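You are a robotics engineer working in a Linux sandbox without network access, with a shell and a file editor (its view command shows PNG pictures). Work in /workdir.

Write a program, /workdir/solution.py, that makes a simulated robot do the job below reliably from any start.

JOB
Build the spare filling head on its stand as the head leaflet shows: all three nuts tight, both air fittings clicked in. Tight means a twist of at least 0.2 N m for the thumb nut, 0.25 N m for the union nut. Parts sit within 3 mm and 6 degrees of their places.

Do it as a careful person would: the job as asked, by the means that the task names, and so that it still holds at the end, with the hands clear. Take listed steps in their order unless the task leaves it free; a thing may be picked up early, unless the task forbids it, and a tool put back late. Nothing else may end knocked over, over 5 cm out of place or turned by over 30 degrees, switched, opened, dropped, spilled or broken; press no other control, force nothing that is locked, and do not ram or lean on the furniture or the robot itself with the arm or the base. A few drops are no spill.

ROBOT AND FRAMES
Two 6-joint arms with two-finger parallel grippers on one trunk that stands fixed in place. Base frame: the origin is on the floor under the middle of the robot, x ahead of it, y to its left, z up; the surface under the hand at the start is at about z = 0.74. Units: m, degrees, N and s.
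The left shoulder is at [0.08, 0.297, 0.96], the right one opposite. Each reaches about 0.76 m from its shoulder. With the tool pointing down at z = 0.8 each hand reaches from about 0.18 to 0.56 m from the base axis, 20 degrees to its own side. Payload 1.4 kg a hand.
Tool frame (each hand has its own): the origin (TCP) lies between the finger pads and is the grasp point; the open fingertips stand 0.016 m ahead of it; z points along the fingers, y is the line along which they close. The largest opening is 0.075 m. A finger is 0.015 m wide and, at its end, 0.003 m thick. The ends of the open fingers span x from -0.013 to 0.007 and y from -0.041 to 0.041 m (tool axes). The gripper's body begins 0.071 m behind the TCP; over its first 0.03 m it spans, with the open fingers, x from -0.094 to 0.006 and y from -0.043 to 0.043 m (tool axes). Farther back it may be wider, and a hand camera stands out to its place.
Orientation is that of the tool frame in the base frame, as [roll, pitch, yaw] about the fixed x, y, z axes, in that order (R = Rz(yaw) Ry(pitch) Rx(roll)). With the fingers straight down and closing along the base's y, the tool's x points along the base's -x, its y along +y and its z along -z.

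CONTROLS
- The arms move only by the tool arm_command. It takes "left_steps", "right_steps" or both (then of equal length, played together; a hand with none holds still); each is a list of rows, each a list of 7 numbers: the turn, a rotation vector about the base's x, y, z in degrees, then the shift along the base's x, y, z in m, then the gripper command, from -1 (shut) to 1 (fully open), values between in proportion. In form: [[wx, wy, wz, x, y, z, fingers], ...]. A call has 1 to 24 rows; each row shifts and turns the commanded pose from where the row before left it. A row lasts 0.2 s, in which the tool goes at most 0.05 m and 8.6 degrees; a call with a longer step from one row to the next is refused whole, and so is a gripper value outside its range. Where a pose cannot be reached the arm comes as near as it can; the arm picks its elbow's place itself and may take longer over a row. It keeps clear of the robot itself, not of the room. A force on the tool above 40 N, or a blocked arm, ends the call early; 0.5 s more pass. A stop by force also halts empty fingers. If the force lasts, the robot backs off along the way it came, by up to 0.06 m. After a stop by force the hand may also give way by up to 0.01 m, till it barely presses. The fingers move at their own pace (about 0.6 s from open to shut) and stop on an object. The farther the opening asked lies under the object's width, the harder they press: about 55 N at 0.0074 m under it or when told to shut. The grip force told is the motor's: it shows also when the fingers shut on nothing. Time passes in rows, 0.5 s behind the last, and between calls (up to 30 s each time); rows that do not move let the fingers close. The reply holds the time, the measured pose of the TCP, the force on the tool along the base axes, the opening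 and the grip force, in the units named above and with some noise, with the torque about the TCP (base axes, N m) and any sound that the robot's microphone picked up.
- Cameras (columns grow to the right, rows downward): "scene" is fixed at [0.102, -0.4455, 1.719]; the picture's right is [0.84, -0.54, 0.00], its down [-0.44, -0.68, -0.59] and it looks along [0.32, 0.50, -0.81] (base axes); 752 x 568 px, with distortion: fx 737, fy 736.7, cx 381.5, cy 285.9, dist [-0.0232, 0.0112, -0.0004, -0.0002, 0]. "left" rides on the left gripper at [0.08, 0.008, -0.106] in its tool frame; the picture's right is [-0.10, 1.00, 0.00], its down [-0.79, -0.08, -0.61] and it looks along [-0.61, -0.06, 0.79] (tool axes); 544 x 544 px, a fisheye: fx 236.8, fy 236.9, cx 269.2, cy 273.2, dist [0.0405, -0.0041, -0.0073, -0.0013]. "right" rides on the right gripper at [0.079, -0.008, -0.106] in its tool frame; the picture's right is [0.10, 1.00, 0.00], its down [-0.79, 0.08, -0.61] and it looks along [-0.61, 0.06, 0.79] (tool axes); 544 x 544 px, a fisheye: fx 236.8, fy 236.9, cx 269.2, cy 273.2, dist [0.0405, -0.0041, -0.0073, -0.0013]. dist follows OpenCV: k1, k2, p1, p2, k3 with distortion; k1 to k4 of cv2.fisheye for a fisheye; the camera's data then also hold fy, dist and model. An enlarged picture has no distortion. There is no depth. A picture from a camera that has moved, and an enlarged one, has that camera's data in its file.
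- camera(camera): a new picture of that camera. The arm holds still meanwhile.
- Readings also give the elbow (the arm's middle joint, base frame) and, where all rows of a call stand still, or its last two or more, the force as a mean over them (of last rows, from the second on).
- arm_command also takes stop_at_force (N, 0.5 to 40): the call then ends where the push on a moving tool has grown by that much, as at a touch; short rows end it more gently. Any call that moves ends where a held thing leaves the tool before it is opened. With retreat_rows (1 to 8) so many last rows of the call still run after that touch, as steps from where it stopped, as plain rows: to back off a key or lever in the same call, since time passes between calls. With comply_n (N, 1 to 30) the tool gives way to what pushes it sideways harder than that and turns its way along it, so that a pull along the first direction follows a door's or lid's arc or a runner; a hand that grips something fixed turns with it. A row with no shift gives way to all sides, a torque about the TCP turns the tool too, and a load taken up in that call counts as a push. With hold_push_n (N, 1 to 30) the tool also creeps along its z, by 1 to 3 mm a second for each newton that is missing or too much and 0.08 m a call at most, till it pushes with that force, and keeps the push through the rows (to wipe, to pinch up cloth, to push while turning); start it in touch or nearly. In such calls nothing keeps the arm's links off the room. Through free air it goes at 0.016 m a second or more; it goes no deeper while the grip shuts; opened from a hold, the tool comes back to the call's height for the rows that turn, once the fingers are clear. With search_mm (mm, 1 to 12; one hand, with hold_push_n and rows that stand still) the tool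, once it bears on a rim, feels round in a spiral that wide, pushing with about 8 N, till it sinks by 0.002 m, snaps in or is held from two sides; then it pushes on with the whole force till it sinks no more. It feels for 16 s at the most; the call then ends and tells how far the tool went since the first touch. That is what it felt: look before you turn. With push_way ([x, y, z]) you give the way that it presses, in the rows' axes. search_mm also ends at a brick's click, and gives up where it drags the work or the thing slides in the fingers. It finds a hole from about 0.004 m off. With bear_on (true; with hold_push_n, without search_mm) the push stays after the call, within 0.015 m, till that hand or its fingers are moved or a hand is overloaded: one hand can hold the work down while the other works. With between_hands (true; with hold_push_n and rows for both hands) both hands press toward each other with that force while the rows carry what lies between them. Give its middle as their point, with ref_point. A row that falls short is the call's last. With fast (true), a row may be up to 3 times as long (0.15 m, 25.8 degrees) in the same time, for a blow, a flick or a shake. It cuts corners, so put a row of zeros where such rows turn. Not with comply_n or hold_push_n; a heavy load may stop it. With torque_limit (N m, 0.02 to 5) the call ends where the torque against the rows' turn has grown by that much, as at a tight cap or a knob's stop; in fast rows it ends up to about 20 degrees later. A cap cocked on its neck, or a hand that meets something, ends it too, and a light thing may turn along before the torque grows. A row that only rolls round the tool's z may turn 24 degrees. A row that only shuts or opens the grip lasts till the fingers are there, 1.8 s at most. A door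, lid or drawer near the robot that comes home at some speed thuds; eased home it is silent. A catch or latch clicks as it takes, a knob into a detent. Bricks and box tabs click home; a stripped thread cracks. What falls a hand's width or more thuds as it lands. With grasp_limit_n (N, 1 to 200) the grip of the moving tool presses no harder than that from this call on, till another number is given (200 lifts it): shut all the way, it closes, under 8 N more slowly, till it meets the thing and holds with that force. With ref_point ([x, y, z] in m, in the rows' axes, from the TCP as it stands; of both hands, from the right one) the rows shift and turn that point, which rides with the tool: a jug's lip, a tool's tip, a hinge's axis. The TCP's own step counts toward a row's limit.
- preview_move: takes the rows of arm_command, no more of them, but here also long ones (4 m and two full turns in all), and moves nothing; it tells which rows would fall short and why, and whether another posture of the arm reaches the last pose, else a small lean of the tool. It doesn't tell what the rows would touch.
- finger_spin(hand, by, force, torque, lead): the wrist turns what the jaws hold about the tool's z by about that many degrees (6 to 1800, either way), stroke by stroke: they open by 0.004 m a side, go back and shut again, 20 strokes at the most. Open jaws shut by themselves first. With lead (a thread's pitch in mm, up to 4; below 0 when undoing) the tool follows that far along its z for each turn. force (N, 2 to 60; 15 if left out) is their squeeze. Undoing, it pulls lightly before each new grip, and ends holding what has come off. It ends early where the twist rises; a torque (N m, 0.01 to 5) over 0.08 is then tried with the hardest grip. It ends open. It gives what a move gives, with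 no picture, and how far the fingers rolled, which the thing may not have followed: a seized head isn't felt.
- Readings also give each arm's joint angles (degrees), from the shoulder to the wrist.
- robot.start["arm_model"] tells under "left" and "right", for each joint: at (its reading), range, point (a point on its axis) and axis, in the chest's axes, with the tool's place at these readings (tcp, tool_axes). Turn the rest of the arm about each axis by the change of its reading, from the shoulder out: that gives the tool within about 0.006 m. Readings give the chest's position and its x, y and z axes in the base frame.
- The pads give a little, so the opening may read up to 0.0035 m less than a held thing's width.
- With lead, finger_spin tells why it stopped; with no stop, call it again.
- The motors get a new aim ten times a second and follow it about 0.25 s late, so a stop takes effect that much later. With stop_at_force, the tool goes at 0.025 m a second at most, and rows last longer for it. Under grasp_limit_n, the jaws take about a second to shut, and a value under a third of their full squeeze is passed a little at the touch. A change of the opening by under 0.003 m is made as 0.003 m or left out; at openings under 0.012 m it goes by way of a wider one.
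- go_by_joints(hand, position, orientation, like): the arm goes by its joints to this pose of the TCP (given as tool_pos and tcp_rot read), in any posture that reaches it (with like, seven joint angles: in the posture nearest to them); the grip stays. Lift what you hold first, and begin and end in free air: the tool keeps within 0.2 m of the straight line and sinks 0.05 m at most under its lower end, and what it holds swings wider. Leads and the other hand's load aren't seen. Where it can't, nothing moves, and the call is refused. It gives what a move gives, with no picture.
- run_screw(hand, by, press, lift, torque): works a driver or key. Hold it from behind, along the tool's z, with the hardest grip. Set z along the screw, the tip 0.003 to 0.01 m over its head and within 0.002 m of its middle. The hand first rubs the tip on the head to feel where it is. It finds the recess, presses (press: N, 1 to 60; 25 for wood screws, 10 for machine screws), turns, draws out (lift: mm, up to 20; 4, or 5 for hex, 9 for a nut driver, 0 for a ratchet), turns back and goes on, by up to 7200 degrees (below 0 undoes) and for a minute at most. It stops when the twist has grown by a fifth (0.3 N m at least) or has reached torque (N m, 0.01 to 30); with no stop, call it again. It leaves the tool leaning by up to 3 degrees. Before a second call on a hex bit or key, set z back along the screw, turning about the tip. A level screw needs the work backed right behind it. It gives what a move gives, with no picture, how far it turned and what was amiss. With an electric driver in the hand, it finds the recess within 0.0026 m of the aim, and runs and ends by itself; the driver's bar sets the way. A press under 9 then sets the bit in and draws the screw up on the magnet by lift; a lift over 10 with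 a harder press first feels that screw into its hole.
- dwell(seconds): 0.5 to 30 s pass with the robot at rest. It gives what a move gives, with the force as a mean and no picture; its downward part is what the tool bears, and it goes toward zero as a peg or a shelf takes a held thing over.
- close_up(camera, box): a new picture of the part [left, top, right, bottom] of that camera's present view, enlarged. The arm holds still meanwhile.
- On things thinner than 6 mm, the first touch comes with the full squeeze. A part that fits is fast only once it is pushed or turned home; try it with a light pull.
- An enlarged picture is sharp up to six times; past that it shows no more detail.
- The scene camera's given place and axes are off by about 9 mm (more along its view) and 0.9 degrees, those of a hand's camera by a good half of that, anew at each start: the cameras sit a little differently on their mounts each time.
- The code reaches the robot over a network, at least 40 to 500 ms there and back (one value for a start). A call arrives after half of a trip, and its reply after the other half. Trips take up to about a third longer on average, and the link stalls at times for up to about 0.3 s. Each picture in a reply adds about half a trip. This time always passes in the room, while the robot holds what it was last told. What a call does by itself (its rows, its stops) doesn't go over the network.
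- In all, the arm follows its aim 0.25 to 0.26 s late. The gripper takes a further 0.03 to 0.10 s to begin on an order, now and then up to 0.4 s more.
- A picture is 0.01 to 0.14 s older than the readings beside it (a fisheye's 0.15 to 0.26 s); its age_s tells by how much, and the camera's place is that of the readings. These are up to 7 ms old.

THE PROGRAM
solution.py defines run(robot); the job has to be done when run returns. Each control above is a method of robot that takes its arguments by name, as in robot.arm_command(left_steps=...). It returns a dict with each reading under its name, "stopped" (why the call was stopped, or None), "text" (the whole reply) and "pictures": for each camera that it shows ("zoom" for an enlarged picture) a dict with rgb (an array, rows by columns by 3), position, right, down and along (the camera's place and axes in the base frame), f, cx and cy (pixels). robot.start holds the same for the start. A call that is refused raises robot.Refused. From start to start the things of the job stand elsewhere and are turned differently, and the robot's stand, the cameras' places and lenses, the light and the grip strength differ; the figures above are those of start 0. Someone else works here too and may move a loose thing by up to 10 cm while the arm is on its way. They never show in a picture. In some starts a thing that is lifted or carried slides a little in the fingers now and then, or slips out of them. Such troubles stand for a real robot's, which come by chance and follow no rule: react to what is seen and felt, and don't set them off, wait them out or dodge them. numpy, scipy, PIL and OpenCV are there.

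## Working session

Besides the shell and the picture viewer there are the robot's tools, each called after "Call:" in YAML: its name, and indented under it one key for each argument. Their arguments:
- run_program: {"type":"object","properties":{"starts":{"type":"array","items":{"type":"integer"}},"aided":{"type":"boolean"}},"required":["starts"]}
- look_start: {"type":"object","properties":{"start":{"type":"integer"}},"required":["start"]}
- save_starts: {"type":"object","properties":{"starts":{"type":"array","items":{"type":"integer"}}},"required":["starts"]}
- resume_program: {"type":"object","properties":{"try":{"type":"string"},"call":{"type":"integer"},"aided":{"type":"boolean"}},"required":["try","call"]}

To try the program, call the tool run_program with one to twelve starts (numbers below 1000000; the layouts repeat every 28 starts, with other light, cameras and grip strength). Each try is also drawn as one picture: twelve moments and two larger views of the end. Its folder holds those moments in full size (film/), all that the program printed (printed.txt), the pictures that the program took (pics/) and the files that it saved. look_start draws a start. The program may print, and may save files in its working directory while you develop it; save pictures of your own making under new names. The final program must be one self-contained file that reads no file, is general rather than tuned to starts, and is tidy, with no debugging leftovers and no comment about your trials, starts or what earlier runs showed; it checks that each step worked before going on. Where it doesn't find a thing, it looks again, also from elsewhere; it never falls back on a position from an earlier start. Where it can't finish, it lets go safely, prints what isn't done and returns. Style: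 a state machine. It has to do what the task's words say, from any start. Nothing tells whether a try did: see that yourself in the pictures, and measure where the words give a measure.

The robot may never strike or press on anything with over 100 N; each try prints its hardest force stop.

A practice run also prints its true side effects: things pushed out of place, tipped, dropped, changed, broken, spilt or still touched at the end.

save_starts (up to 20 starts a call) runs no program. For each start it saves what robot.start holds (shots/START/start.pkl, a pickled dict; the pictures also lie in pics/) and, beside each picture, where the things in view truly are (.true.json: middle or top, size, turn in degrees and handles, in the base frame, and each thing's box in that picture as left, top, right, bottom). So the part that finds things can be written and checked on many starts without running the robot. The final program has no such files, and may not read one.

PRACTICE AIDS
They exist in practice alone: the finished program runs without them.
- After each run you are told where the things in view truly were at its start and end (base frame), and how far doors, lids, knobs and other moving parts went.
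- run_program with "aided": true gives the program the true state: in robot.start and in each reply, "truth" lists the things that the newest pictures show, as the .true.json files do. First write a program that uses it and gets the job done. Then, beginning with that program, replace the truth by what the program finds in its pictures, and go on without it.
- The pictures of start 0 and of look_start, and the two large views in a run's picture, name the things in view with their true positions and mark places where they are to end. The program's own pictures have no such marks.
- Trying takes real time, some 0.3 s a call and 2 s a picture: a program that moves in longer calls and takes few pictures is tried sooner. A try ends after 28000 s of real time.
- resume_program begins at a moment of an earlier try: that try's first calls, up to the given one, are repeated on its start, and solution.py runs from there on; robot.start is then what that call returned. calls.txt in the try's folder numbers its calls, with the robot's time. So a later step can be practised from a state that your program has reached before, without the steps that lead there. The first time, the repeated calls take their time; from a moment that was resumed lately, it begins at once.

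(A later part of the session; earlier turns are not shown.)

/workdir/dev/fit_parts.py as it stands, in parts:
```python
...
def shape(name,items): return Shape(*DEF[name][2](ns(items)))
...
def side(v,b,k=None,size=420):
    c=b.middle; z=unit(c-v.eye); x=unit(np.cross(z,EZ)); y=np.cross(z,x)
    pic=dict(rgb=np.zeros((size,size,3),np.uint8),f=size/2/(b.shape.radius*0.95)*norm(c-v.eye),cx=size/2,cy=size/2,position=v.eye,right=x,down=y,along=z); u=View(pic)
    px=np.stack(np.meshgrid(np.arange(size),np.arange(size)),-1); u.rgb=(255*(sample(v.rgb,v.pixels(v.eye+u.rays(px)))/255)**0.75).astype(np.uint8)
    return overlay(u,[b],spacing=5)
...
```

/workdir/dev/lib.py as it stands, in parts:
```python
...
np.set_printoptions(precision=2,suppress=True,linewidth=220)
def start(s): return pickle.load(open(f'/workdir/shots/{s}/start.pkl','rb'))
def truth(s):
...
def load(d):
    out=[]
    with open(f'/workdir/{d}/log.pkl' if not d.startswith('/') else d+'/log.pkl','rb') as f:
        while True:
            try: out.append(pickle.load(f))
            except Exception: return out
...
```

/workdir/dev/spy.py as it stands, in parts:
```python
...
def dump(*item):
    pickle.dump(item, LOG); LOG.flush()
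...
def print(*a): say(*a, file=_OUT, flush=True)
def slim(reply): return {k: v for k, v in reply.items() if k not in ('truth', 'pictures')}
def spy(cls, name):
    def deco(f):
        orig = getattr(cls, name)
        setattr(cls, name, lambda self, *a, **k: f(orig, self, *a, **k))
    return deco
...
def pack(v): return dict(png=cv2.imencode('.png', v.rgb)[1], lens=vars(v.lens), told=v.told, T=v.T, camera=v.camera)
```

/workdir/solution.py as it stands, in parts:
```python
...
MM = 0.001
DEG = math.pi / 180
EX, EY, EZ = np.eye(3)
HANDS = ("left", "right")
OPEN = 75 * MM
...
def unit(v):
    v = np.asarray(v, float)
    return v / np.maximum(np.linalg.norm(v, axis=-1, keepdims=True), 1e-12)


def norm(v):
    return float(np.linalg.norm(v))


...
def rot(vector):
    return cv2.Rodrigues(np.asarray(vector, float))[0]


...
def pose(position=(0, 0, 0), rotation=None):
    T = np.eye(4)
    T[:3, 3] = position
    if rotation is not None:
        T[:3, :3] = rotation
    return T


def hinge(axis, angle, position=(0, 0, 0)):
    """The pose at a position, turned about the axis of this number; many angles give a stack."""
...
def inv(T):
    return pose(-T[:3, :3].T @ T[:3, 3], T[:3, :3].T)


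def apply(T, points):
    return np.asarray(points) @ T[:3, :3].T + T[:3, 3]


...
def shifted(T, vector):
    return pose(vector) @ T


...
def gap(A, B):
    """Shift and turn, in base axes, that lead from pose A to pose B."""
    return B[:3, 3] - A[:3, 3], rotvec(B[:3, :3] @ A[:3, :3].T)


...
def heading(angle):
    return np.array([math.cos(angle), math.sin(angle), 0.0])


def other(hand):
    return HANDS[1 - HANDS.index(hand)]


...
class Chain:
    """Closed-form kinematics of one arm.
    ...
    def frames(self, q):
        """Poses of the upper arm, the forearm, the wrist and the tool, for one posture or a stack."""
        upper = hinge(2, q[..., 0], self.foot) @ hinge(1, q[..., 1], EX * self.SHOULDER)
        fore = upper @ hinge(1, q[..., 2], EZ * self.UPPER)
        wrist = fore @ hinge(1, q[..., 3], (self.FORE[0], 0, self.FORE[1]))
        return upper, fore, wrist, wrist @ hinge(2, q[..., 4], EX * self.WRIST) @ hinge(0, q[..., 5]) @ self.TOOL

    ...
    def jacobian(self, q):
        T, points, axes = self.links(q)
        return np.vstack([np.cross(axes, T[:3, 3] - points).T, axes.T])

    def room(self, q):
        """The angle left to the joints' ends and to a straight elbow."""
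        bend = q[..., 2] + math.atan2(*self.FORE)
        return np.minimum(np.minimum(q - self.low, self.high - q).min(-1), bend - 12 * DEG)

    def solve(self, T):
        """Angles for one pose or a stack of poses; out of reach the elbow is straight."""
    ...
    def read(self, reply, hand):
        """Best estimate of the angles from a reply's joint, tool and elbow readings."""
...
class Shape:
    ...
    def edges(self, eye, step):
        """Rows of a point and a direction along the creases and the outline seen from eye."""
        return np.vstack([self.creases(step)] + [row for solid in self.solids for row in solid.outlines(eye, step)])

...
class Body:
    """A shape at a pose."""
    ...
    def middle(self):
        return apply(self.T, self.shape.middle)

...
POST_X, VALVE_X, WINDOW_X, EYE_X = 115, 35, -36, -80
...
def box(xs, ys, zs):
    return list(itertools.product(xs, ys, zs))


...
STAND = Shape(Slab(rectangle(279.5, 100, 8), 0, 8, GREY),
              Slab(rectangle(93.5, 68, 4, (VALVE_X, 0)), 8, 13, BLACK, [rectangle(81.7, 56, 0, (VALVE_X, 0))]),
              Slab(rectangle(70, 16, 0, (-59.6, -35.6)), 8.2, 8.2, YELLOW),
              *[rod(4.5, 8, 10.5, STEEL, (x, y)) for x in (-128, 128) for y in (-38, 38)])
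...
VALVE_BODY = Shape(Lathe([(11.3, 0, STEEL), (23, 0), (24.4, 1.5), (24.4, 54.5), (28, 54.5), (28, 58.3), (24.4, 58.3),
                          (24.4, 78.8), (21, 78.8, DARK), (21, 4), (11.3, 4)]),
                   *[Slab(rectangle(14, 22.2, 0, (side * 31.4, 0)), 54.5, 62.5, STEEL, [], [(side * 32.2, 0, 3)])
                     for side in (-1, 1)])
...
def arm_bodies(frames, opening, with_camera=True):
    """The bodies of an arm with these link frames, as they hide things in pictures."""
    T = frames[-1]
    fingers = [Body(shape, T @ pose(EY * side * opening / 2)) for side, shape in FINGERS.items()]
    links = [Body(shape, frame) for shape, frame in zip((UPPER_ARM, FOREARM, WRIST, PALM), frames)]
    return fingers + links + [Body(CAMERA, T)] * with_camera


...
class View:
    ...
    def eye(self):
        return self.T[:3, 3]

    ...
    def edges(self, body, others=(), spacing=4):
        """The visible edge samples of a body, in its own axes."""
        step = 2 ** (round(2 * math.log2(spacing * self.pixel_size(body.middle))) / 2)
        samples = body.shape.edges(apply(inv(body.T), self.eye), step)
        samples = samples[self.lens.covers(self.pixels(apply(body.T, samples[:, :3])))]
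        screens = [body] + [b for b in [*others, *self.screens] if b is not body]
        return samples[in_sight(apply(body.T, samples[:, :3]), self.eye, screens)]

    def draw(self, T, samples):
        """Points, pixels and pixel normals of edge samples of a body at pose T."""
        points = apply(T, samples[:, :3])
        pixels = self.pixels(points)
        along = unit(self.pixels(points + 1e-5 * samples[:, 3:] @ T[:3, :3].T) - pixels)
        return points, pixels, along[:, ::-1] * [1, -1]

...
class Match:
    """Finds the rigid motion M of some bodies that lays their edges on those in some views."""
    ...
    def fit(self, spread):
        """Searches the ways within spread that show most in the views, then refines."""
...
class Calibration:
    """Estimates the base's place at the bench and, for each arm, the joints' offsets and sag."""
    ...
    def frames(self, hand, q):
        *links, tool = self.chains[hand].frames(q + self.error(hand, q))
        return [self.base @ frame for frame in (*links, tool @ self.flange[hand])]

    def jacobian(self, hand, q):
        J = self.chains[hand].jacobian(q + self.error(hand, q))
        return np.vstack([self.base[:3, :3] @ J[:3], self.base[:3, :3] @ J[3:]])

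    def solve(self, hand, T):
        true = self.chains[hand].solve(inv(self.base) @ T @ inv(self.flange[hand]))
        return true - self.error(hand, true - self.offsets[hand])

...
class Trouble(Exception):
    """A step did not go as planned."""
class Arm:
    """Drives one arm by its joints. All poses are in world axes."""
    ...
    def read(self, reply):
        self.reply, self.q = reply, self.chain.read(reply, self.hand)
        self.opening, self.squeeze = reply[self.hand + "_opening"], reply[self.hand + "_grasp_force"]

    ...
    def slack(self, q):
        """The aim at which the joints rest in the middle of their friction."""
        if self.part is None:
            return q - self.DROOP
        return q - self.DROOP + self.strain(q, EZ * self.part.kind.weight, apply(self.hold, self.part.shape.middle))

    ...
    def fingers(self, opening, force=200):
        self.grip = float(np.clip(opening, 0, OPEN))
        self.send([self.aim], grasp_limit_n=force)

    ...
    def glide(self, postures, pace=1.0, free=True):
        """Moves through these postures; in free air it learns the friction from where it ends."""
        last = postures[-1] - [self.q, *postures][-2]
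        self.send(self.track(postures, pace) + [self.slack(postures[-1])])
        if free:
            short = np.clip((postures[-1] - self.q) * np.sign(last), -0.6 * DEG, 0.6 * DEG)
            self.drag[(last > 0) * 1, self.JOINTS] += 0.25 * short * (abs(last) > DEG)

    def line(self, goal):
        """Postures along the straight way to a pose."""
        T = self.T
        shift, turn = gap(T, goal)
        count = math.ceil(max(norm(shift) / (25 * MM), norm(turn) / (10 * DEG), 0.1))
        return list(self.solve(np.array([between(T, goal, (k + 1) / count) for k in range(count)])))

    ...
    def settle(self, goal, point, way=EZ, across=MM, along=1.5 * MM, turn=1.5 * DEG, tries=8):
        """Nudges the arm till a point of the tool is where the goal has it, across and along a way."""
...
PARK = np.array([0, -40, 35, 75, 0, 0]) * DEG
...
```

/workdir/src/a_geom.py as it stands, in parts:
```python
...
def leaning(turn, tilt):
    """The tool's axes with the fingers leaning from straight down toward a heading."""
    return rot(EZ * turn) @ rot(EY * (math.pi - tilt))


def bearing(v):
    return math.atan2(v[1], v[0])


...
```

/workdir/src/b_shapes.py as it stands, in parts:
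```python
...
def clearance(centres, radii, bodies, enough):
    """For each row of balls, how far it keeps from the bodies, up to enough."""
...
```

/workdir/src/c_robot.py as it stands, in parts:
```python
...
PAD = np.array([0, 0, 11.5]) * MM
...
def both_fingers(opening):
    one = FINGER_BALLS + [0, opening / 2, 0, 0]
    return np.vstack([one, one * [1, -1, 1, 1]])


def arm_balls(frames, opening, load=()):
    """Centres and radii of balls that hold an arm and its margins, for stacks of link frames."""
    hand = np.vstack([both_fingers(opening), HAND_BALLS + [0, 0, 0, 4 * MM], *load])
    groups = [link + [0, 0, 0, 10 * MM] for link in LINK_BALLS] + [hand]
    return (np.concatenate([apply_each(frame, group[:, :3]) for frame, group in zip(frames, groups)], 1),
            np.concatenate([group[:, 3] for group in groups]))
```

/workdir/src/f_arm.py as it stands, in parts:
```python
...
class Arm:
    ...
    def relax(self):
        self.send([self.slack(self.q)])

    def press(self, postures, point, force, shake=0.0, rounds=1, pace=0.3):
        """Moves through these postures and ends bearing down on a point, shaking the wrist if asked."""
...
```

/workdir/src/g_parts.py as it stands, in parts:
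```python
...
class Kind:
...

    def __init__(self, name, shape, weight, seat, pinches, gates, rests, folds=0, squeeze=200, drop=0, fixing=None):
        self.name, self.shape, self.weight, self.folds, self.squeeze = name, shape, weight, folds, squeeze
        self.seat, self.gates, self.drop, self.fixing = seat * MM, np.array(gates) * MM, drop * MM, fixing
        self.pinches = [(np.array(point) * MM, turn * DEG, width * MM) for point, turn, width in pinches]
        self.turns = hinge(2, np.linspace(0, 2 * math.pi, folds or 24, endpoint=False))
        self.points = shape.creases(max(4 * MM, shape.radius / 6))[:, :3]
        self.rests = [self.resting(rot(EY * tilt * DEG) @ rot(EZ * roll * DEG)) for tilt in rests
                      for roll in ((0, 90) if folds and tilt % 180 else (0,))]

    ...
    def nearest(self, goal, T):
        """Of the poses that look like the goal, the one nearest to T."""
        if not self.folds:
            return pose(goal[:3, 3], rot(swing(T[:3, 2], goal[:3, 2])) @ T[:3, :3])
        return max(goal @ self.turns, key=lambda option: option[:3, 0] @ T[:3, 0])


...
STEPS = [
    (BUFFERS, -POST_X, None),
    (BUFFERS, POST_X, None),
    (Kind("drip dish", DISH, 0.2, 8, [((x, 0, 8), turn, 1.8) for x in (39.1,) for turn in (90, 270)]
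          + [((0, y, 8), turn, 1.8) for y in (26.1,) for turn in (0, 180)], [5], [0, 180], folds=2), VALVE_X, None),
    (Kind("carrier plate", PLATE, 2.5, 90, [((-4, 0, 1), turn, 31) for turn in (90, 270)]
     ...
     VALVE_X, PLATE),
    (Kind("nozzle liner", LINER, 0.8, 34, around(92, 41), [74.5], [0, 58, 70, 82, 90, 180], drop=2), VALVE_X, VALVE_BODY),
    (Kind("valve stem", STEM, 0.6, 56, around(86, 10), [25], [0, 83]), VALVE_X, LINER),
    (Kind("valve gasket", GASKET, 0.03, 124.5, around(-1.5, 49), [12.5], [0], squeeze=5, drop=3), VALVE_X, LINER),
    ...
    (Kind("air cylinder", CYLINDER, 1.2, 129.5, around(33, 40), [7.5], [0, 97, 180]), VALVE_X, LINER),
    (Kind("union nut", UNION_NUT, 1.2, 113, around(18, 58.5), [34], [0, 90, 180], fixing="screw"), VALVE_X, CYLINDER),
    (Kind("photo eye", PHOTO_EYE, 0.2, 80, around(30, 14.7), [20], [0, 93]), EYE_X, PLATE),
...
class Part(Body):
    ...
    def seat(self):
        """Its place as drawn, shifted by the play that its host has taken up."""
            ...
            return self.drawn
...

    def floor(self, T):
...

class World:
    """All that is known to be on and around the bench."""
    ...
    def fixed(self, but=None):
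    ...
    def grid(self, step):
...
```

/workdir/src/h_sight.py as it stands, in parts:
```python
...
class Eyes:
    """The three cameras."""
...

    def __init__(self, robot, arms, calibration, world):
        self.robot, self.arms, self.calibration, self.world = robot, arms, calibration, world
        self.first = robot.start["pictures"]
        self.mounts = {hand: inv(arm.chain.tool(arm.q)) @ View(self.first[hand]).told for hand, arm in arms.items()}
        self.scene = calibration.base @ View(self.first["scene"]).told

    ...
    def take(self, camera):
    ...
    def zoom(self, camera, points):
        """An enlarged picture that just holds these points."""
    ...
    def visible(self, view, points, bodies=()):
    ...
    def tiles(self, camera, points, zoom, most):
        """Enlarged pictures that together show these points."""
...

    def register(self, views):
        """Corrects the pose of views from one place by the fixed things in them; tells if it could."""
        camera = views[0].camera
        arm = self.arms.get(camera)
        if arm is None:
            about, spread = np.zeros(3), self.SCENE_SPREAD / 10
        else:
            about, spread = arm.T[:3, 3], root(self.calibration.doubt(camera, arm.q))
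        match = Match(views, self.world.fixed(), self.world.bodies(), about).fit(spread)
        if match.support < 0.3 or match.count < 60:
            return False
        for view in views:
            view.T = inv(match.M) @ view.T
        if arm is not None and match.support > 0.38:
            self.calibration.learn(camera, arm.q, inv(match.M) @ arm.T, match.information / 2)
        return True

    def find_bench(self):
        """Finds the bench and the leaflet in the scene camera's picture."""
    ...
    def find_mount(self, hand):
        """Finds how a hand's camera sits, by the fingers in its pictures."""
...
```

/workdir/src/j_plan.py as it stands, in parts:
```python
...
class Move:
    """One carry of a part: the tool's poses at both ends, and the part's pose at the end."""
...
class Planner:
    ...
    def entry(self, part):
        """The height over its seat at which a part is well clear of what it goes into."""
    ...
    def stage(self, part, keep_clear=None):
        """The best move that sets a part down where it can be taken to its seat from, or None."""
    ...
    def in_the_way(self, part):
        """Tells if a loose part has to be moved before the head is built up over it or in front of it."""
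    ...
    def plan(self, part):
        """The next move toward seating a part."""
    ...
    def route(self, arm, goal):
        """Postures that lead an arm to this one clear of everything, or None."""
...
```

```bash
cd /workdir; cat > src/k_job.py <<'E'


# --------------------------------------------------------------------------
# The state machine
# --------------------------------------------------------------------------

State = enum.Enum("State", "ORIENT SURVEY CHOOSE REACH GRASP CARRY SET_DOWN INSERT SCREW CLICK RELEASE CHECK RECOVER FINISH END")


class Job:
    """Each state is a method of the same name that returns the next state."""
    MOST_TROUBLES = 40

    def __init__(self, robot):
        self.robot, self.world = robot, World()
        ahead = hinge(2, -90 * DEG, (0.52, 0.12, 0.74))
        self.calibration = Calibration({hand: Chain(robot.start, hand) for hand in HANDS}, inv(ahead))
        self.arms = {hand: Arm(robot, hand, self.calibration) for hand in HANDS}
        self.eyes = Eyes(robot, self.arms, self.calibration, self.world)
        self.planner = Planner(self.arms, self.calibration, self.world)
        self.move, self.troubles = None, 0

    def run(self, state=State.ORIENT):
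        while state is not State.END:
            try:
                state = getattr(self, state.name.lower())()
            except (Trouble, self.robot.Refused) as trouble:
                print(f"{state.name}: {trouble}")
                self.troubles += 1
                state = State.RECOVER if self.troubles < self.MOST_TROUBLES else State.FINISH

    @property
    def arm(self):
        return self.move.arm

    @property
    def part(self):
        return self.move.part

    # ---- getting about

    def facing(self, arm, target, out, height, tilt, aside=0.0, twist=0.0):
        """The posture with the tool so far out from the shoulder toward a target."""
        foot = apply(self.calibration.base, arm.chain.foot) * [1, 1, 0]
        turn = bearing(target - foot)
        return arm.solve(pose(foot + heading(turn + aside) * out + EZ * height, leaning(turn + twist, tilt)))

    def apart(self, arm, q, mate_q):
        mate = self.arms[other(arm.hand)]
        return clearance(*arm_balls(arm.frames(q[None]), OPEN), arm_bodies(mate.frames(mate_q), mate.opening), 0.1)[0]

    def travel(self, arm, q, pace=1.0):
        mate = self.arms[other(arm.hand)]
        parked = abs(mate.q - PARK).max() < 5 * DEG or mate.part is not None
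        way = self.planner.route(arm, q) if parked or self.apart(arm, q, mate.q) > 30 * MM else None
        for who in ([arm] if parked else [mate, arm]):
            retreat = self.planner.route(who, PARK) if way is None else None
            if retreat:
                who.glide(retreat)
                way = self.planner.route(arm, q)
        if way is None:
            raise Trouble(f"no free way for the {arm.hand} arm")
        arm.glide(way, pace)

    def shift(self, arm, vector, pace=0.4):
        arm.glide(arm.line(shifted(arm.T, vector)), pace, free=False)

    def post_watcher(self):
        """Brings the idle hand to where its camera sees the part's place from the side."""
        arm, part, mate = self.arm, self.part, self.arms[other(self.arm.hand)]
        lift = EZ * (part.kind.gates[0] - part.kind.drop + 4 * MM)
        working = arm.solve(shifted(self.move.place, lift))
        ghost = Body(part.shape, shifted(self.move.place, lift) @ arm.hold)
        bodies = self.world.bodies(part)

        def merit(q):
            if mate.chain.room(q) < 4 * DEG or min(self.apart(mate, q, at) for at in (working, arm.q)) < 35 * MM:
                return 0
            if self.planner.slack(mate, q[None], mate.opening, bodies, 30 * MM)[0] < 20 * MM:
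                return 0
            view = self.eyes.view(mate.hand, postures={arm.hand: working, mate.hand: q})
            points = apply(ghost.T, part.kind.points)
            sideways = abs(unit(ghost.middle - view.eye) @ self.move.place[:3, 1])
            return self.eyes.visible(view, points, bodies).mean() * (0.3 + sideways) / (0.2 + norm(ghost.middle - view.eye))

        posts = [self.facing(mate, ghost.middle, out, height, 50 * DEG, aside * DEG) for out in (0.27, 0.33, 0.4)
                 for height in (0.18, 0.24, 0.3) for aside in (-18, 0, 18)]
        best = max(posts, key=merit)
        if merit(best) > 1.25 * merit(mate.q):
            mate.grip = OPEN
            self.travel(mate, best)

    # ---- looking

    def look(self, part):
        """Enlarged, registered views of a part at the stand from the cameras that can see it."""
        points = apply(part.T, part.kind.points)
        low, high = points.min(0) - 18 * MM, points.max(0) + [18 * MM, 18 * MM, 0]
        region = np.array(box(*zip(low - EZ * 20 * MM, high)))
        views = []
        for camera in (*HANDS, "scene"):
            if self.eyes.visible(self.eyes.view(camera), points, self.world.bodies(part)).mean() > 0.1:
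                view = self.eyes.zoom(camera, region)
                if self.eyes.register([view], part):
                    views.append(view)
        return views

    def measure(self, part, shift, turn):
        """Corrects the pose of a part at the stand, expected within a shift and a turn."""
        views = self.look(part)
        match = Match(views, [part], self.world.bodies()).fit(np.diag([shift] * 3 + [turn] * 3))
        if match.support < 0.3:
            raise Trouble(f"the {part.kind.name} is not seen where it should be")
        part.T = match.M @ part.T
        if self.arm.part is part:
            self.arm.carry(part)

    def eye_on(self, arm, part, spread):
        """Corrects the pose of a part by one hand's own picture; tells if it was there."""
        view = self.eyes.zoom(arm.hand, part.middle + unit(part.shape.corners - part.shape.middle) * (part.shape.radius + 20 * MM))
        match = Match([view], [part], self.world.bodies()).fit(spread)
        if match.support > 0.33:
            part.T = match.M @ part.T
        return match.support > 0.33

    # ---- states

    def orient(self):
        for arm in self.arms.values():
            arm.grip = 30 * MM
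            arm.glide([PARK])
        self.eyes.find_bench()
        cells = self.world.grid(30 * MM).reshape(-1, 3) + EZ * 20 * MM
        views = [self.eyes.take("scene")] + self.eyes.tiles("scene", cells, 2.5, 7)
        self.eyes.register(views)
        self.eyes.scene, self.sights = views[0].T, [views]
        for hand, xs in (("left", (0.02, -0.27)), ("right", (0.0, 0.33))):
            arm = self.arms[hand]
            foot = apply(self.calibration.base, arm.chain.foot) * [1, 1, 0]
            for x in xs:
                arm.glide([self.facing(arm, EX * x, np.clip(norm(EX * x - foot) - 0.13, 0.3, 0.42), 0.23, 20 * DEG)])
                if x == xs[0]:
                    self.eyes.find_mount(hand)
                near = cells[np.linalg.norm(cells - arm.T[:3, 3] * [1, 1, 0], axis=1) < 0.42]
                views = [self.eyes.take(hand)]
                self.eyes.register(views)
                views = [self.eyes.take(hand)] + self.eyes.tiles(hand, near, 2.4, 5)
                if self.eyes.register(views):
                    self.sights.append(views)
            far = min(norm(foot) - 0.03, 0.52)
            for out, height, tilt, twist in ((0.33, 0.18, 0, 55), (far, 0.17, 40, 0), (0.33, 0.18, 10, -55), (0.33, 0.22, 55, 0)):
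                self.travel(arm, self.facing(arm, np.zeros(3), out, height, tilt * DEG, twist=twist * DEG))
                self.eyes.register([self.eyes.take(hand), self.eyes.zoom(hand, STAND.corners)])
            arm.grip = OPEN
            self.travel(arm, PARK)
        return State.SURVEY

    def choose(self):
        part = next((part for part in self.world.parts if not part.done), None)
        if part is None:
            return State.FINISH
        if part.T is None:
            return State.SURVEY
        self.move = None
        for loose in self.world.loose():
            if self.move is None and loose is not part and not loose.handled and self.planner.in_the_way(loose):
                self.move = self.planner.stage(loose)
        self.move = self.move or self.planner.plan(part)
        if self.move is None:
            raise Trouble(f"no way to take the {part.kind.name}")
        return State.REACH

    def grasp_pose(self):
        """The tool's pose on the part; at a lying part the fingertips stay just off what it lies on."""
        T = self.part.T @ self.move.grip
        sunk = self.part.floor(self.part.T) - apply(T, both_fingers(self.move.width)[:, :3])[:, 2].min()
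        return shifted(T, EZ * max(0, sunk + 0.3 * MM) * (abs(self.part.T[2, 2]) < 0.9))

    def reach(self):
        arm, part = self.arm, self.part
        arm.grip = self.move.opening
        self.travel(arm, arm.solve(shifted(self.grasp_pose(), EZ * HOVER)))
        if not self.eye_on(arm, part, np.diag([3 * MM, 3 * MM, 1.5 * MM, 0.4 * DEG, 0.4 * DEG, 1.5 * DEG])):
            part.T = None
            raise Trouble(f"the {part.kind.name} is not where it was")
        return State.GRASP

    def grasp(self):
        arm, part, move = self.arm, self.part, self.move
        T = self.grasp_pose()
        arm.glide([arm.solve(shifted(T, EZ * lift)) for lift in (18 * MM, 1.5 * MM)], 0.25)
        arm.settle(T, PAD, across=1.5 * MM)
        self.eye_on(arm, part, np.diag([1.5 * MM] * 3 + [0.3 * DEG] * 3))
        arm.settle(self.grasp_pose(), PAD, across=1.2 * MM)
        arm.fingers(0, part.kind.squeeze)
        arm.relax()
        part.handled += 1
        arm.carry(part)
        arm.hold[1, 3] -= apply(arm.hold, move.grip[:3, 3])[1]
        self.shift(arm, EZ * HOVER, 0.25)
        if not -4.5 * MM < arm.opening - move.width < 3 * MM:
            raise Trouble(f"the fingers are {arm.opening / MM:.0f} mm apart on the {part.kind.name}")
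        return State.CARRY

    def carry(self):
        arm, part, move = self.arm, self.part, self.move
        lift = self.planner.entry(part) if move.final else HOVER
        goal = part.kind.nearest(shifted(move.goal, EZ * lift), move.place @ arm.hold)
        self.travel(arm, arm.solve(goal @ inv(arm.hold)), 0.8)
        return State.INSERT if move.final else State.SET_DOWN

    def tool_for(self, goal, lift=0.0):
        return self.part.kind.nearest(shifted(goal, EZ * lift), self.part.T) @ inv(self.arm.hold)

    def set_down(self):
        arm, part = self.arm, self.part
        self.eye_on(arm, part, np.diag([2 * MM] * 3 + [2 * DEG] * 3))
        arm.carry(part)
        arm.press(arm.line(self.tool_for(self.move.goal, -1.5 * MM)), PAD, 1.5, pace=0.2)
        return State.RELEASE

    def align(self, gate):
        """Brings the part just over a gate, so that a dip of the shoulder lands it in the middle."""
        arm, part = self.arm, self.part
        nose = EZ * part.kind.nose
        for attempt in range(7):
            point = apply(arm.hold, nose)
            way = arm.jacobian(arm.q, point)[:3, 1]
            way = unit(way * np.sign(way[2]))
            goal = shifted(self.tool_for(part.seat, gate), way * 4.5 * MM)
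            miss = apply(goal, point) - apply(arm.T, point)
            if attempt and norm(np.cross(miss, way)) < (0.4 + 0.05 * attempt) * MM and abs(miss @ way) < 3.5 * MM:
                return
            if norm(miss) > 8 * MM:
                arm.glide(arm.line(shifted(goal, EZ * MM)), 0.25)
            arm.settle(goal, point, way, across=0.38 * MM, along=2.5 * MM, turn=part.kind.turn, tries=12)
            self.measure(part, 1 * MM, 1 * DEG)

    def height(self):
        return self.part.T[2, 3] - self.part.seat[2, 3]

    def insert(self):
        arm, part, kind = self.arm, self.part, self.part.kind
        self.post_watcher()
        self.measure(part, 2.5 * MM, 2 * DEG)
        for gate in kind.gates:
            depth = max(gate - 5 * MM, kind.drop)
            for attempt in range(5):
                self.align(gate)
                point = apply(arm.hold, EZ * kind.nose)
                dip = np.eye(6)[1] * (depth - self.height()) / arm.jacobian(arm.q, point)[2, 1]
                goal = arm.q + dip
                for force, shake in ((1, 0), (3, 0.6 * DEG), (5, 1.6 * DEG)):
                    if self.height() > depth + 2.2 * MM:
                        arm.press([goal], point, force, shake, 2, pace=0.15)
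                if self.height() <= depth + 2.2 * MM:
                    break
                self.shift(arm, EZ * (gate + 5 * MM - self.height()))
            else:
                raise Trouble(f"the {kind.name} does not go in")
        for force, shake in ((2, 0), (5, 0.6 * DEG), (8, 1.6 * DEG)):
            if self.height() > kind.drop + MM:
                arm.press(arm.line(self.tool_for(part.seat, kind.drop)), point, force, shake, 2)
        return {"screw": State.SCREW, "click": State.CLICK}.get(kind.fixing, State.RELEASE)

    def release(self):
        arm = self.arm
        arm.relax()
        arm.carry(None)
        arm.fingers(self.move.width + 11 * MM)
        self.shift(arm, EZ * HOVER, 0.25)
        if self.move.final:
            return State.CHECK
        self.part.T = shifted(self.part.kind.nearest(self.move.goal, self.part.T), gap(self.move.goal, self.part.T)[0] * [1, 1, 0])
        return State.CHOOSE

    def check(self):
        part = self.part
        part.T = part.kind.nearest(part.seat, part.T)
        self.measure(part, 1.5 * MM, 1 * DEG)
        part.seated = part.done = True
        return State.CHOOSE

    def recover(self):
        return State.FINISH

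    def finish(self):
        for arm in self.arms.values():
            way = self.planner.route(arm, PARK)
            if way:
                arm.glide(way)
        return State.END


def run(robot):
    Job(robot).run()
E
python - <<'E'
s=open('/workdir/src/h_sight.py').read()
s=s.replace("def register(self, views):","def register(self, views, but=None):").replace("self.world.fixed()","self.world.fixed(but)")
open('/workdir/src/h_sight.py','w').write(s)
s=open('/workdir/src/g_parts.py').read()
s=s.replace("drop=0, fixing=None):","drop=0, nose=0, fixing=None):").replace("        self.pinches = [","        self.nose, self.turn = nose * MM, min(1.5 * DEG, 0.6 * MM / shape.radius * (1 if folds else 2))\n        self.pinches = [").replace("drop=2), VALVE_X, VALVE_BODY","drop=2, nose=16), VALVE_X, VALVE_BODY").replace('[34], [0, 90, 180], fixing','[34], [0, 90, 180], nose=30, fixing').replace("[25], [0, 83])","[25], [0, 83], nose=30)")
open('/workdir/src/g_parts.py','w').write(s)
E
cat > dev/spy_job.py <<'E'


def _overlay(view, bodies, others, size=400):
    s = size / view.rgb.shape[0]; im = cv2.resize((255 * (view.rgb / 255) ** 0.8).astype(np.uint8), None, fx=s, fy=s, interpolation=cv2.INTER_AREA)
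    for b, c in bodies:
        e = view.edges(b, others, 7)
        if len(e):
            p = np.rint((view.draw(b.T, e)[1] + 0.5) * s - 0.5).astype(int); im[p[:, 1].clip(0, im.shape[0] - 1), p[:, 0].clip(0, im.shape[1] - 1)] = c
    return im
_N = [0]; _CALLS = [0]; _TRUTH = {}
os.makedirs('ov', exist_ok=True)
def _save(job, views, part, tag):
    _N[0] += 1
    if views: cv2.imwrite('ov/%03d.jpg' % _N[0], np.hstack([_overlay(v, [(b, (255, 0, 255)) for b in job.world.fixed(part)] + [(part, (0, 255, 0))] * (part.T is not None), job.world.bodies()) for v in views])[..., ::-1], [cv2.IMWRITE_JPEG_QUALITY, 93, cv2.IMWRITE_JPEG_SAMPLING_FACTOR, cv2.IMWRITE_JPEG_SAMPLING_FACTOR_444])
    dump('views', [pack(v) for v in views], {h: (a.q, a.opening, a.frames()) for h, a in job.arms.items()}, tag, _N[0], job.world.parts.index(part), [(p.T, p.seated) for p in job.world.parts])
    return '#%d' % _N[0]
class _Robot:
    def __init__(s, r): s._r = r; s.start = r.start; s.Refused = r.Refused
    def __getattr__(s, n):
        if n.startswith('_'): raise AttributeError(n)
        def f(**k):
            _CALLS[0] += 1; r = getattr(s._r, n)(**k)
            if r.get('truth'): _TRUTH['now'] = r['truth']
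            odd = {a: b for a, b in r.items() if not a.startswith(('left_', 'right_', 'chest', 'left joints', 'right joints')) and a not in ('t', 'text', 'pictures', 'truth') and b}
            if odd: print('   !!', _CALLS[0], odd)
            if 't' in r: _TRUTH['t'] = r['t']
            return r
        return f
def _things():
    t = _TRUTH.get('now') or []
    return t['things'] if isinstance(t, dict) else t
def _true(job, part):
    if 'W' not in _TRUTH or part.T is None: return ''
    c = [(apply(_TRUTH['W'], t['centre']) - part.middle, t) for t in _things() if t['name'] == part.kind.name]
    if not c: return ''
    d, t = min(c, key=lambda x: norm(x[0])); return 'true-est %s tilt %s foot %.0f' % ((d / MM).round(1), t['tilt'], t['foot_top_z'][0] * 1000 - 740)
_LAST = {}
@spy(Match, 'fit')
def _(orig, self, spread):
    _LAST['match'] = orig(self, spread); return _LAST['match']
@spy(Eyes, 'register')
def _(orig, self, views, *a):
    ok = orig(self, views, *a); m = _LAST['match']
    _LAST.setdefault('reg', []).append('%s%s %.2f/%d %.1fmm %.1f°' % (views[0].camera[0], '' if ok else '(NO)', m.support, m.count, norm(m.twist[:3]) / MM, norm(m.twist[3:]) / DEG)); return ok
@spy(Job, 'measure')
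def _(orig, self, part, *a, **k):
    _LAST['reg'] = []
    try: return orig(self, part, *a, **k)
    finally:
        m = _LAST['match']; d, w = gap(part.kind.nearest(part.seat, part.T), part.T)
        print('  measure', _save(self, m.views, part, 'measure'), '|'.join(_LAST['reg']), 'sup %.2f/%d' % (m.support, m.count), 'moved', m.twist[:3] / MM, m.twist[3:] / DEG, 'off', d / MM, w / DEG, _true(self, part))
@spy(Job, 'eye_on')
def _(orig, self, arm, part, *a):
    ok = orig(self, arm, part, *a); m = _LAST['match']
    print('  eye_on', _save(self, m.views, part, 'eye'), ok, 'sup %.2f/%d' % (m.support, m.count), m.twist[:3] / MM, m.twist[3:] / DEG, _true(self, part)); return ok
@spy(Arm, 'press')
def _(orig, self, postures, point, *a, **k):
    orig(self, postures, point, *a, **k); p = self.part
    print('   press', np.array(a[:1]), np.array(a[1:2]) / DEG, 'F', self.reply[self.hand + '_wrist_force'], *(('off', (p.T[:3, 3] - p.seat[:3, 3]) / MM, gap(p.kind.nearest(p.seat, p.T), p.T)[1] / DEG) if p else (apply(self.T, point) / MM,)))
@spy(Arm, 'fingers')
def _(orig, self, *a):
    orig(self, *a); print('   fingers', np.array(a), '%.1f' % (self.opening / MM), self.reply[self.hand + '_grasp_force'])
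class _Pickler(pickle.Pickler):
    def persistent_id(self, o):
        if isinstance(o, _Robot): return 'robot'
        if isinstance(o, Kind): return 'k%d' % [s[0] for s in STEPS].index(o)
        if isinstance(o, Shape): return 's' + next(n for n, v in globals().items() if v is o)
        if isinstance(o, View): return 'none'
def _wrap_state(name):
    @spy(Job, name)
    def _(orig, self):
        m = self.move
        print(name.upper(), 'call', _CALLS[0], 't', _TRUTH.get('t'), 'cpu %.0f' % time.process_time(), *((m.part.kind.name, m.arm.hand, 'final' if m.final else 'stage %s' % (m.goal[:3, 3] / MM).round(), 'cost %.1f' % m.cost, 'tilt %.0f' % (math.acos(np.clip(-m.place[2, 2], -1, 1)) / DEG)) if name == 'reach' else ()))
        os.makedirs('ck', exist_ok=True)
        with open('ck/%d.pkl' % _CALLS[0], 'wb') as f: _Pickler(f).dump((name, _flat(self), _TRUTH))
        return orig(self)
def _flat(job):
    P = job.world.parts; m = job.move
    return dict(job={k: v for k, v in vars(job).items() if isinstance(v, (int, float, bool, np.ndarray))},
                cal={k: v for k, v in vars(job.calibration).items() if k != 'chains'},
                arms={h: ({k: v for k, v in vars(a).items() if k not in ('robot', 'calibration', 'chain', 'part', 'reply')}, a.part and P.index(a.part)) for h, a in job.arms.items()},
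                eyes=(job.eyes.mounts, job.eyes.scene), leaflet=job.world.leaflet.T,
                parts=[{k: v for k, v in vars(p).items() if k not in ('kind', 'shape', 'host', 'drawn')} for p in P],
                move=m and {**vars(m), 'part': P.index(m.part), 'arm': m.arm.hand})
def _restore(robot, path):
    name, d, tr = pickle.load(open(path, 'rb')); _TRUTH.update(tr); now = robot.start
    robot.start = pickle.load(open(os.path.dirname(os.path.dirname(path)) + '/start.pkl', 'rb')); job = Job(robot); P = job.world.parts
    vars(job).update(d['job']); vars(job.calibration).update(d['cal']); job.eyes.mounts, job.eyes.scene = d['eyes']; job.world.leaflet.T = d['leaflet']
    for p, v in zip(P, d['parts']): vars(p).update(v)
    for h, (v, i) in d['arms'].items(): vars(job.arms[h]).update(v); job.arms[h].part = None if i is None else P[i]
    if d['move']: job.move = Move(**{**d['move'], 'part': P[d['move']['part']], 'arm': job.arms[d['move']['arm']]})
    _CALLS[0] = int(os.path.basename(path)[:-4]); return job, State[name.upper()]
def run(robot):
    robot = _Robot(robot)
    for st in State:
        if hasattr(Job, st.name.lower()): _wrap_state(st.name.lower())
    if robot.start.get('t') == 0:
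        job, state = Job(robot), State.ORIENT
        _TRUTH['now'] = robot.start.get('truth')
        g = [t for t in _things() if 'gasket' in t['name']]
        if g: _TRUTH['W'] = inv(hinge(2, -90 * DEG, [*(np.round((np.array(g[0]['centre'][:2]) + [.145, .27]) / .05) * .05 + [.015, .02]), .74]))
    else:
        job, state = _restore(robot, RESUME)
    pickle.dump(robot.start, open('start.pkl', 'wb'))
    try: job.run(state)
    except Exception: print(traceback.format_exc()); say(traceback.format_exc()[-600:])
    say('done', sum(p.done for p in job.world.parts), 'troubles', job.troubles, 'cpu %.0f' % time.process_time())
E
cat > dev/exp1.py <<'E'
def survey(self):
    Tr = list(self.robot.start['truth']['things'] if isinstance(self.robot.start['truth'], dict) else self.robot.start['truth'])
    print('base', inv(self.calibration.base)[:3, 3] / MM, '|'.join(_LAST['reg']))
    for p in self.world.parts:
        t = next((t for t in Tr if t['name'] == p.kind.name), None)
        if t:
            Tr.remove(t); R = rot(EZ * t['yaw'] * DEG) @ rot(EY * t['tilt'] * DEG)
            p.T = _TRUTH['W'] @ pose(np.array(t['centre']) - R @ p.shape.middle, R)
    return State.CHOOSE
Job.survey = survey
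Job.screw = lambda self: State.END
E
cat > dev/mk.sh <<'E'
#!/bin/bash
# usage: mk.sh [extra files]; RES=runs/NNN_startS/ck/N.pkl
cd /workdir; cat src/*.py dev/spy.py dev/spy_job.py "$@" > solution.py; echo "RESUME='/workdir/$RES'" >> solution.py; python -c "compile(open('solution.py').read(),'s','exec')"
E
chmod +x dev/mk.sh; dev/mk.sh dev/exp1.py
```

```text
(no output)
```

Call:
run_program:
  starts: [0]
  aided: true

```text
start 0: the program ran to its end; ended at 418 s after 365 calls; force stops 0; side effects: head nut is still touched; picture: runs/013_start0/film.png
truly, at the start (base frame, m): drip dish middle [0.557, -0.096, 0.749], turned 171.0 degrees; buffer middle [0.402, 0.273, 0.746], turned -84.0 degrees; buffer middle [0.493, 0.273, 0.746], turned 1.0 degrees; carrier plate middle [0.313, 0.089, 0.748], turned -92.0 degrees; valve body middle [0.429, -0.318, 0.779], turned 57.0 degrees; nozzle liner middle [0.53, 0.497, 0.791], turned -167.0 degrees; valve stem middle [0.285, 0.477, 0.789], turned -171.0 degrees; valve spring middle [0.448, -0.021, 0.753], turned -109.0 degrees; valve gasket middle [0.355, -0.17, 0.75], turned -90.0 degrees; air cylinder middle [0.547, -0.222, 0.764], turned 103.0 degrees; cap gripper middle [0.585, 0.17, 0.78], turned -110.0 degrees; photo eye middle [0.382, 0.212, 0.763], turned -123.0 degrees; thumb nut middle [0.42, 0.085, 0.75], turned -170.0 degrees; thumb nut middle [0.436, 0.173, 0.75], turned -118.0 degrees; union nut middle [0.621, -0.345, 0.757], turned -31.0 degrees; blue air fitting middle [0.431, 0.22, 0.748], turned -166.0 degrees
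truly, at the end (base frame, m): drip dish middle [0.514, 0.085, 0.757], turned -90.0 degrees; buffer middle [0.515, 0.235, 0.824], turned -89.0 degrees; buffer middle [0.515, 0.004, 0.824], turned -118.0 degrees; carrier plate middle [0.516, 0.12, 0.838], turned -90.0 degrees; valve body middle [0.429, -0.318, 0.779], turned 57.0 degrees; nozzle liner middle [0.53, 0.497, 0.791], turned -167.0 degrees; valve stem middle [0.285, 0.477, 0.789], turned -171.0 degrees; valve spring middle [0.448, -0.021, 0.753], turned -109.0 degrees; valve gasket middle [0.355, -0.17, 0.75], turned -90.0 degrees; air cylinder middle [0.547, -0.222, 0.764], turned 103.0 degrees; cap gripper middle [0.585, 0.17, 0.78], turned -110.0 degrees; photo eye middle [0.382, 0.212, 0.763], turned -123.0 degrees; thumb nut middle [0.515, 0.235, 0.857], turned -178.0 degrees; thumb nut middle [0.436, 0.173, 0.75], turned -118.0 degrees; union nut middle [0.621, -0.345, 0.757], turned -31.0 degrees; blue air fitting middle [0.431, 0.22, 0.748], turned -166.0 degrees
done 4 troubles 0 cpu 33
```

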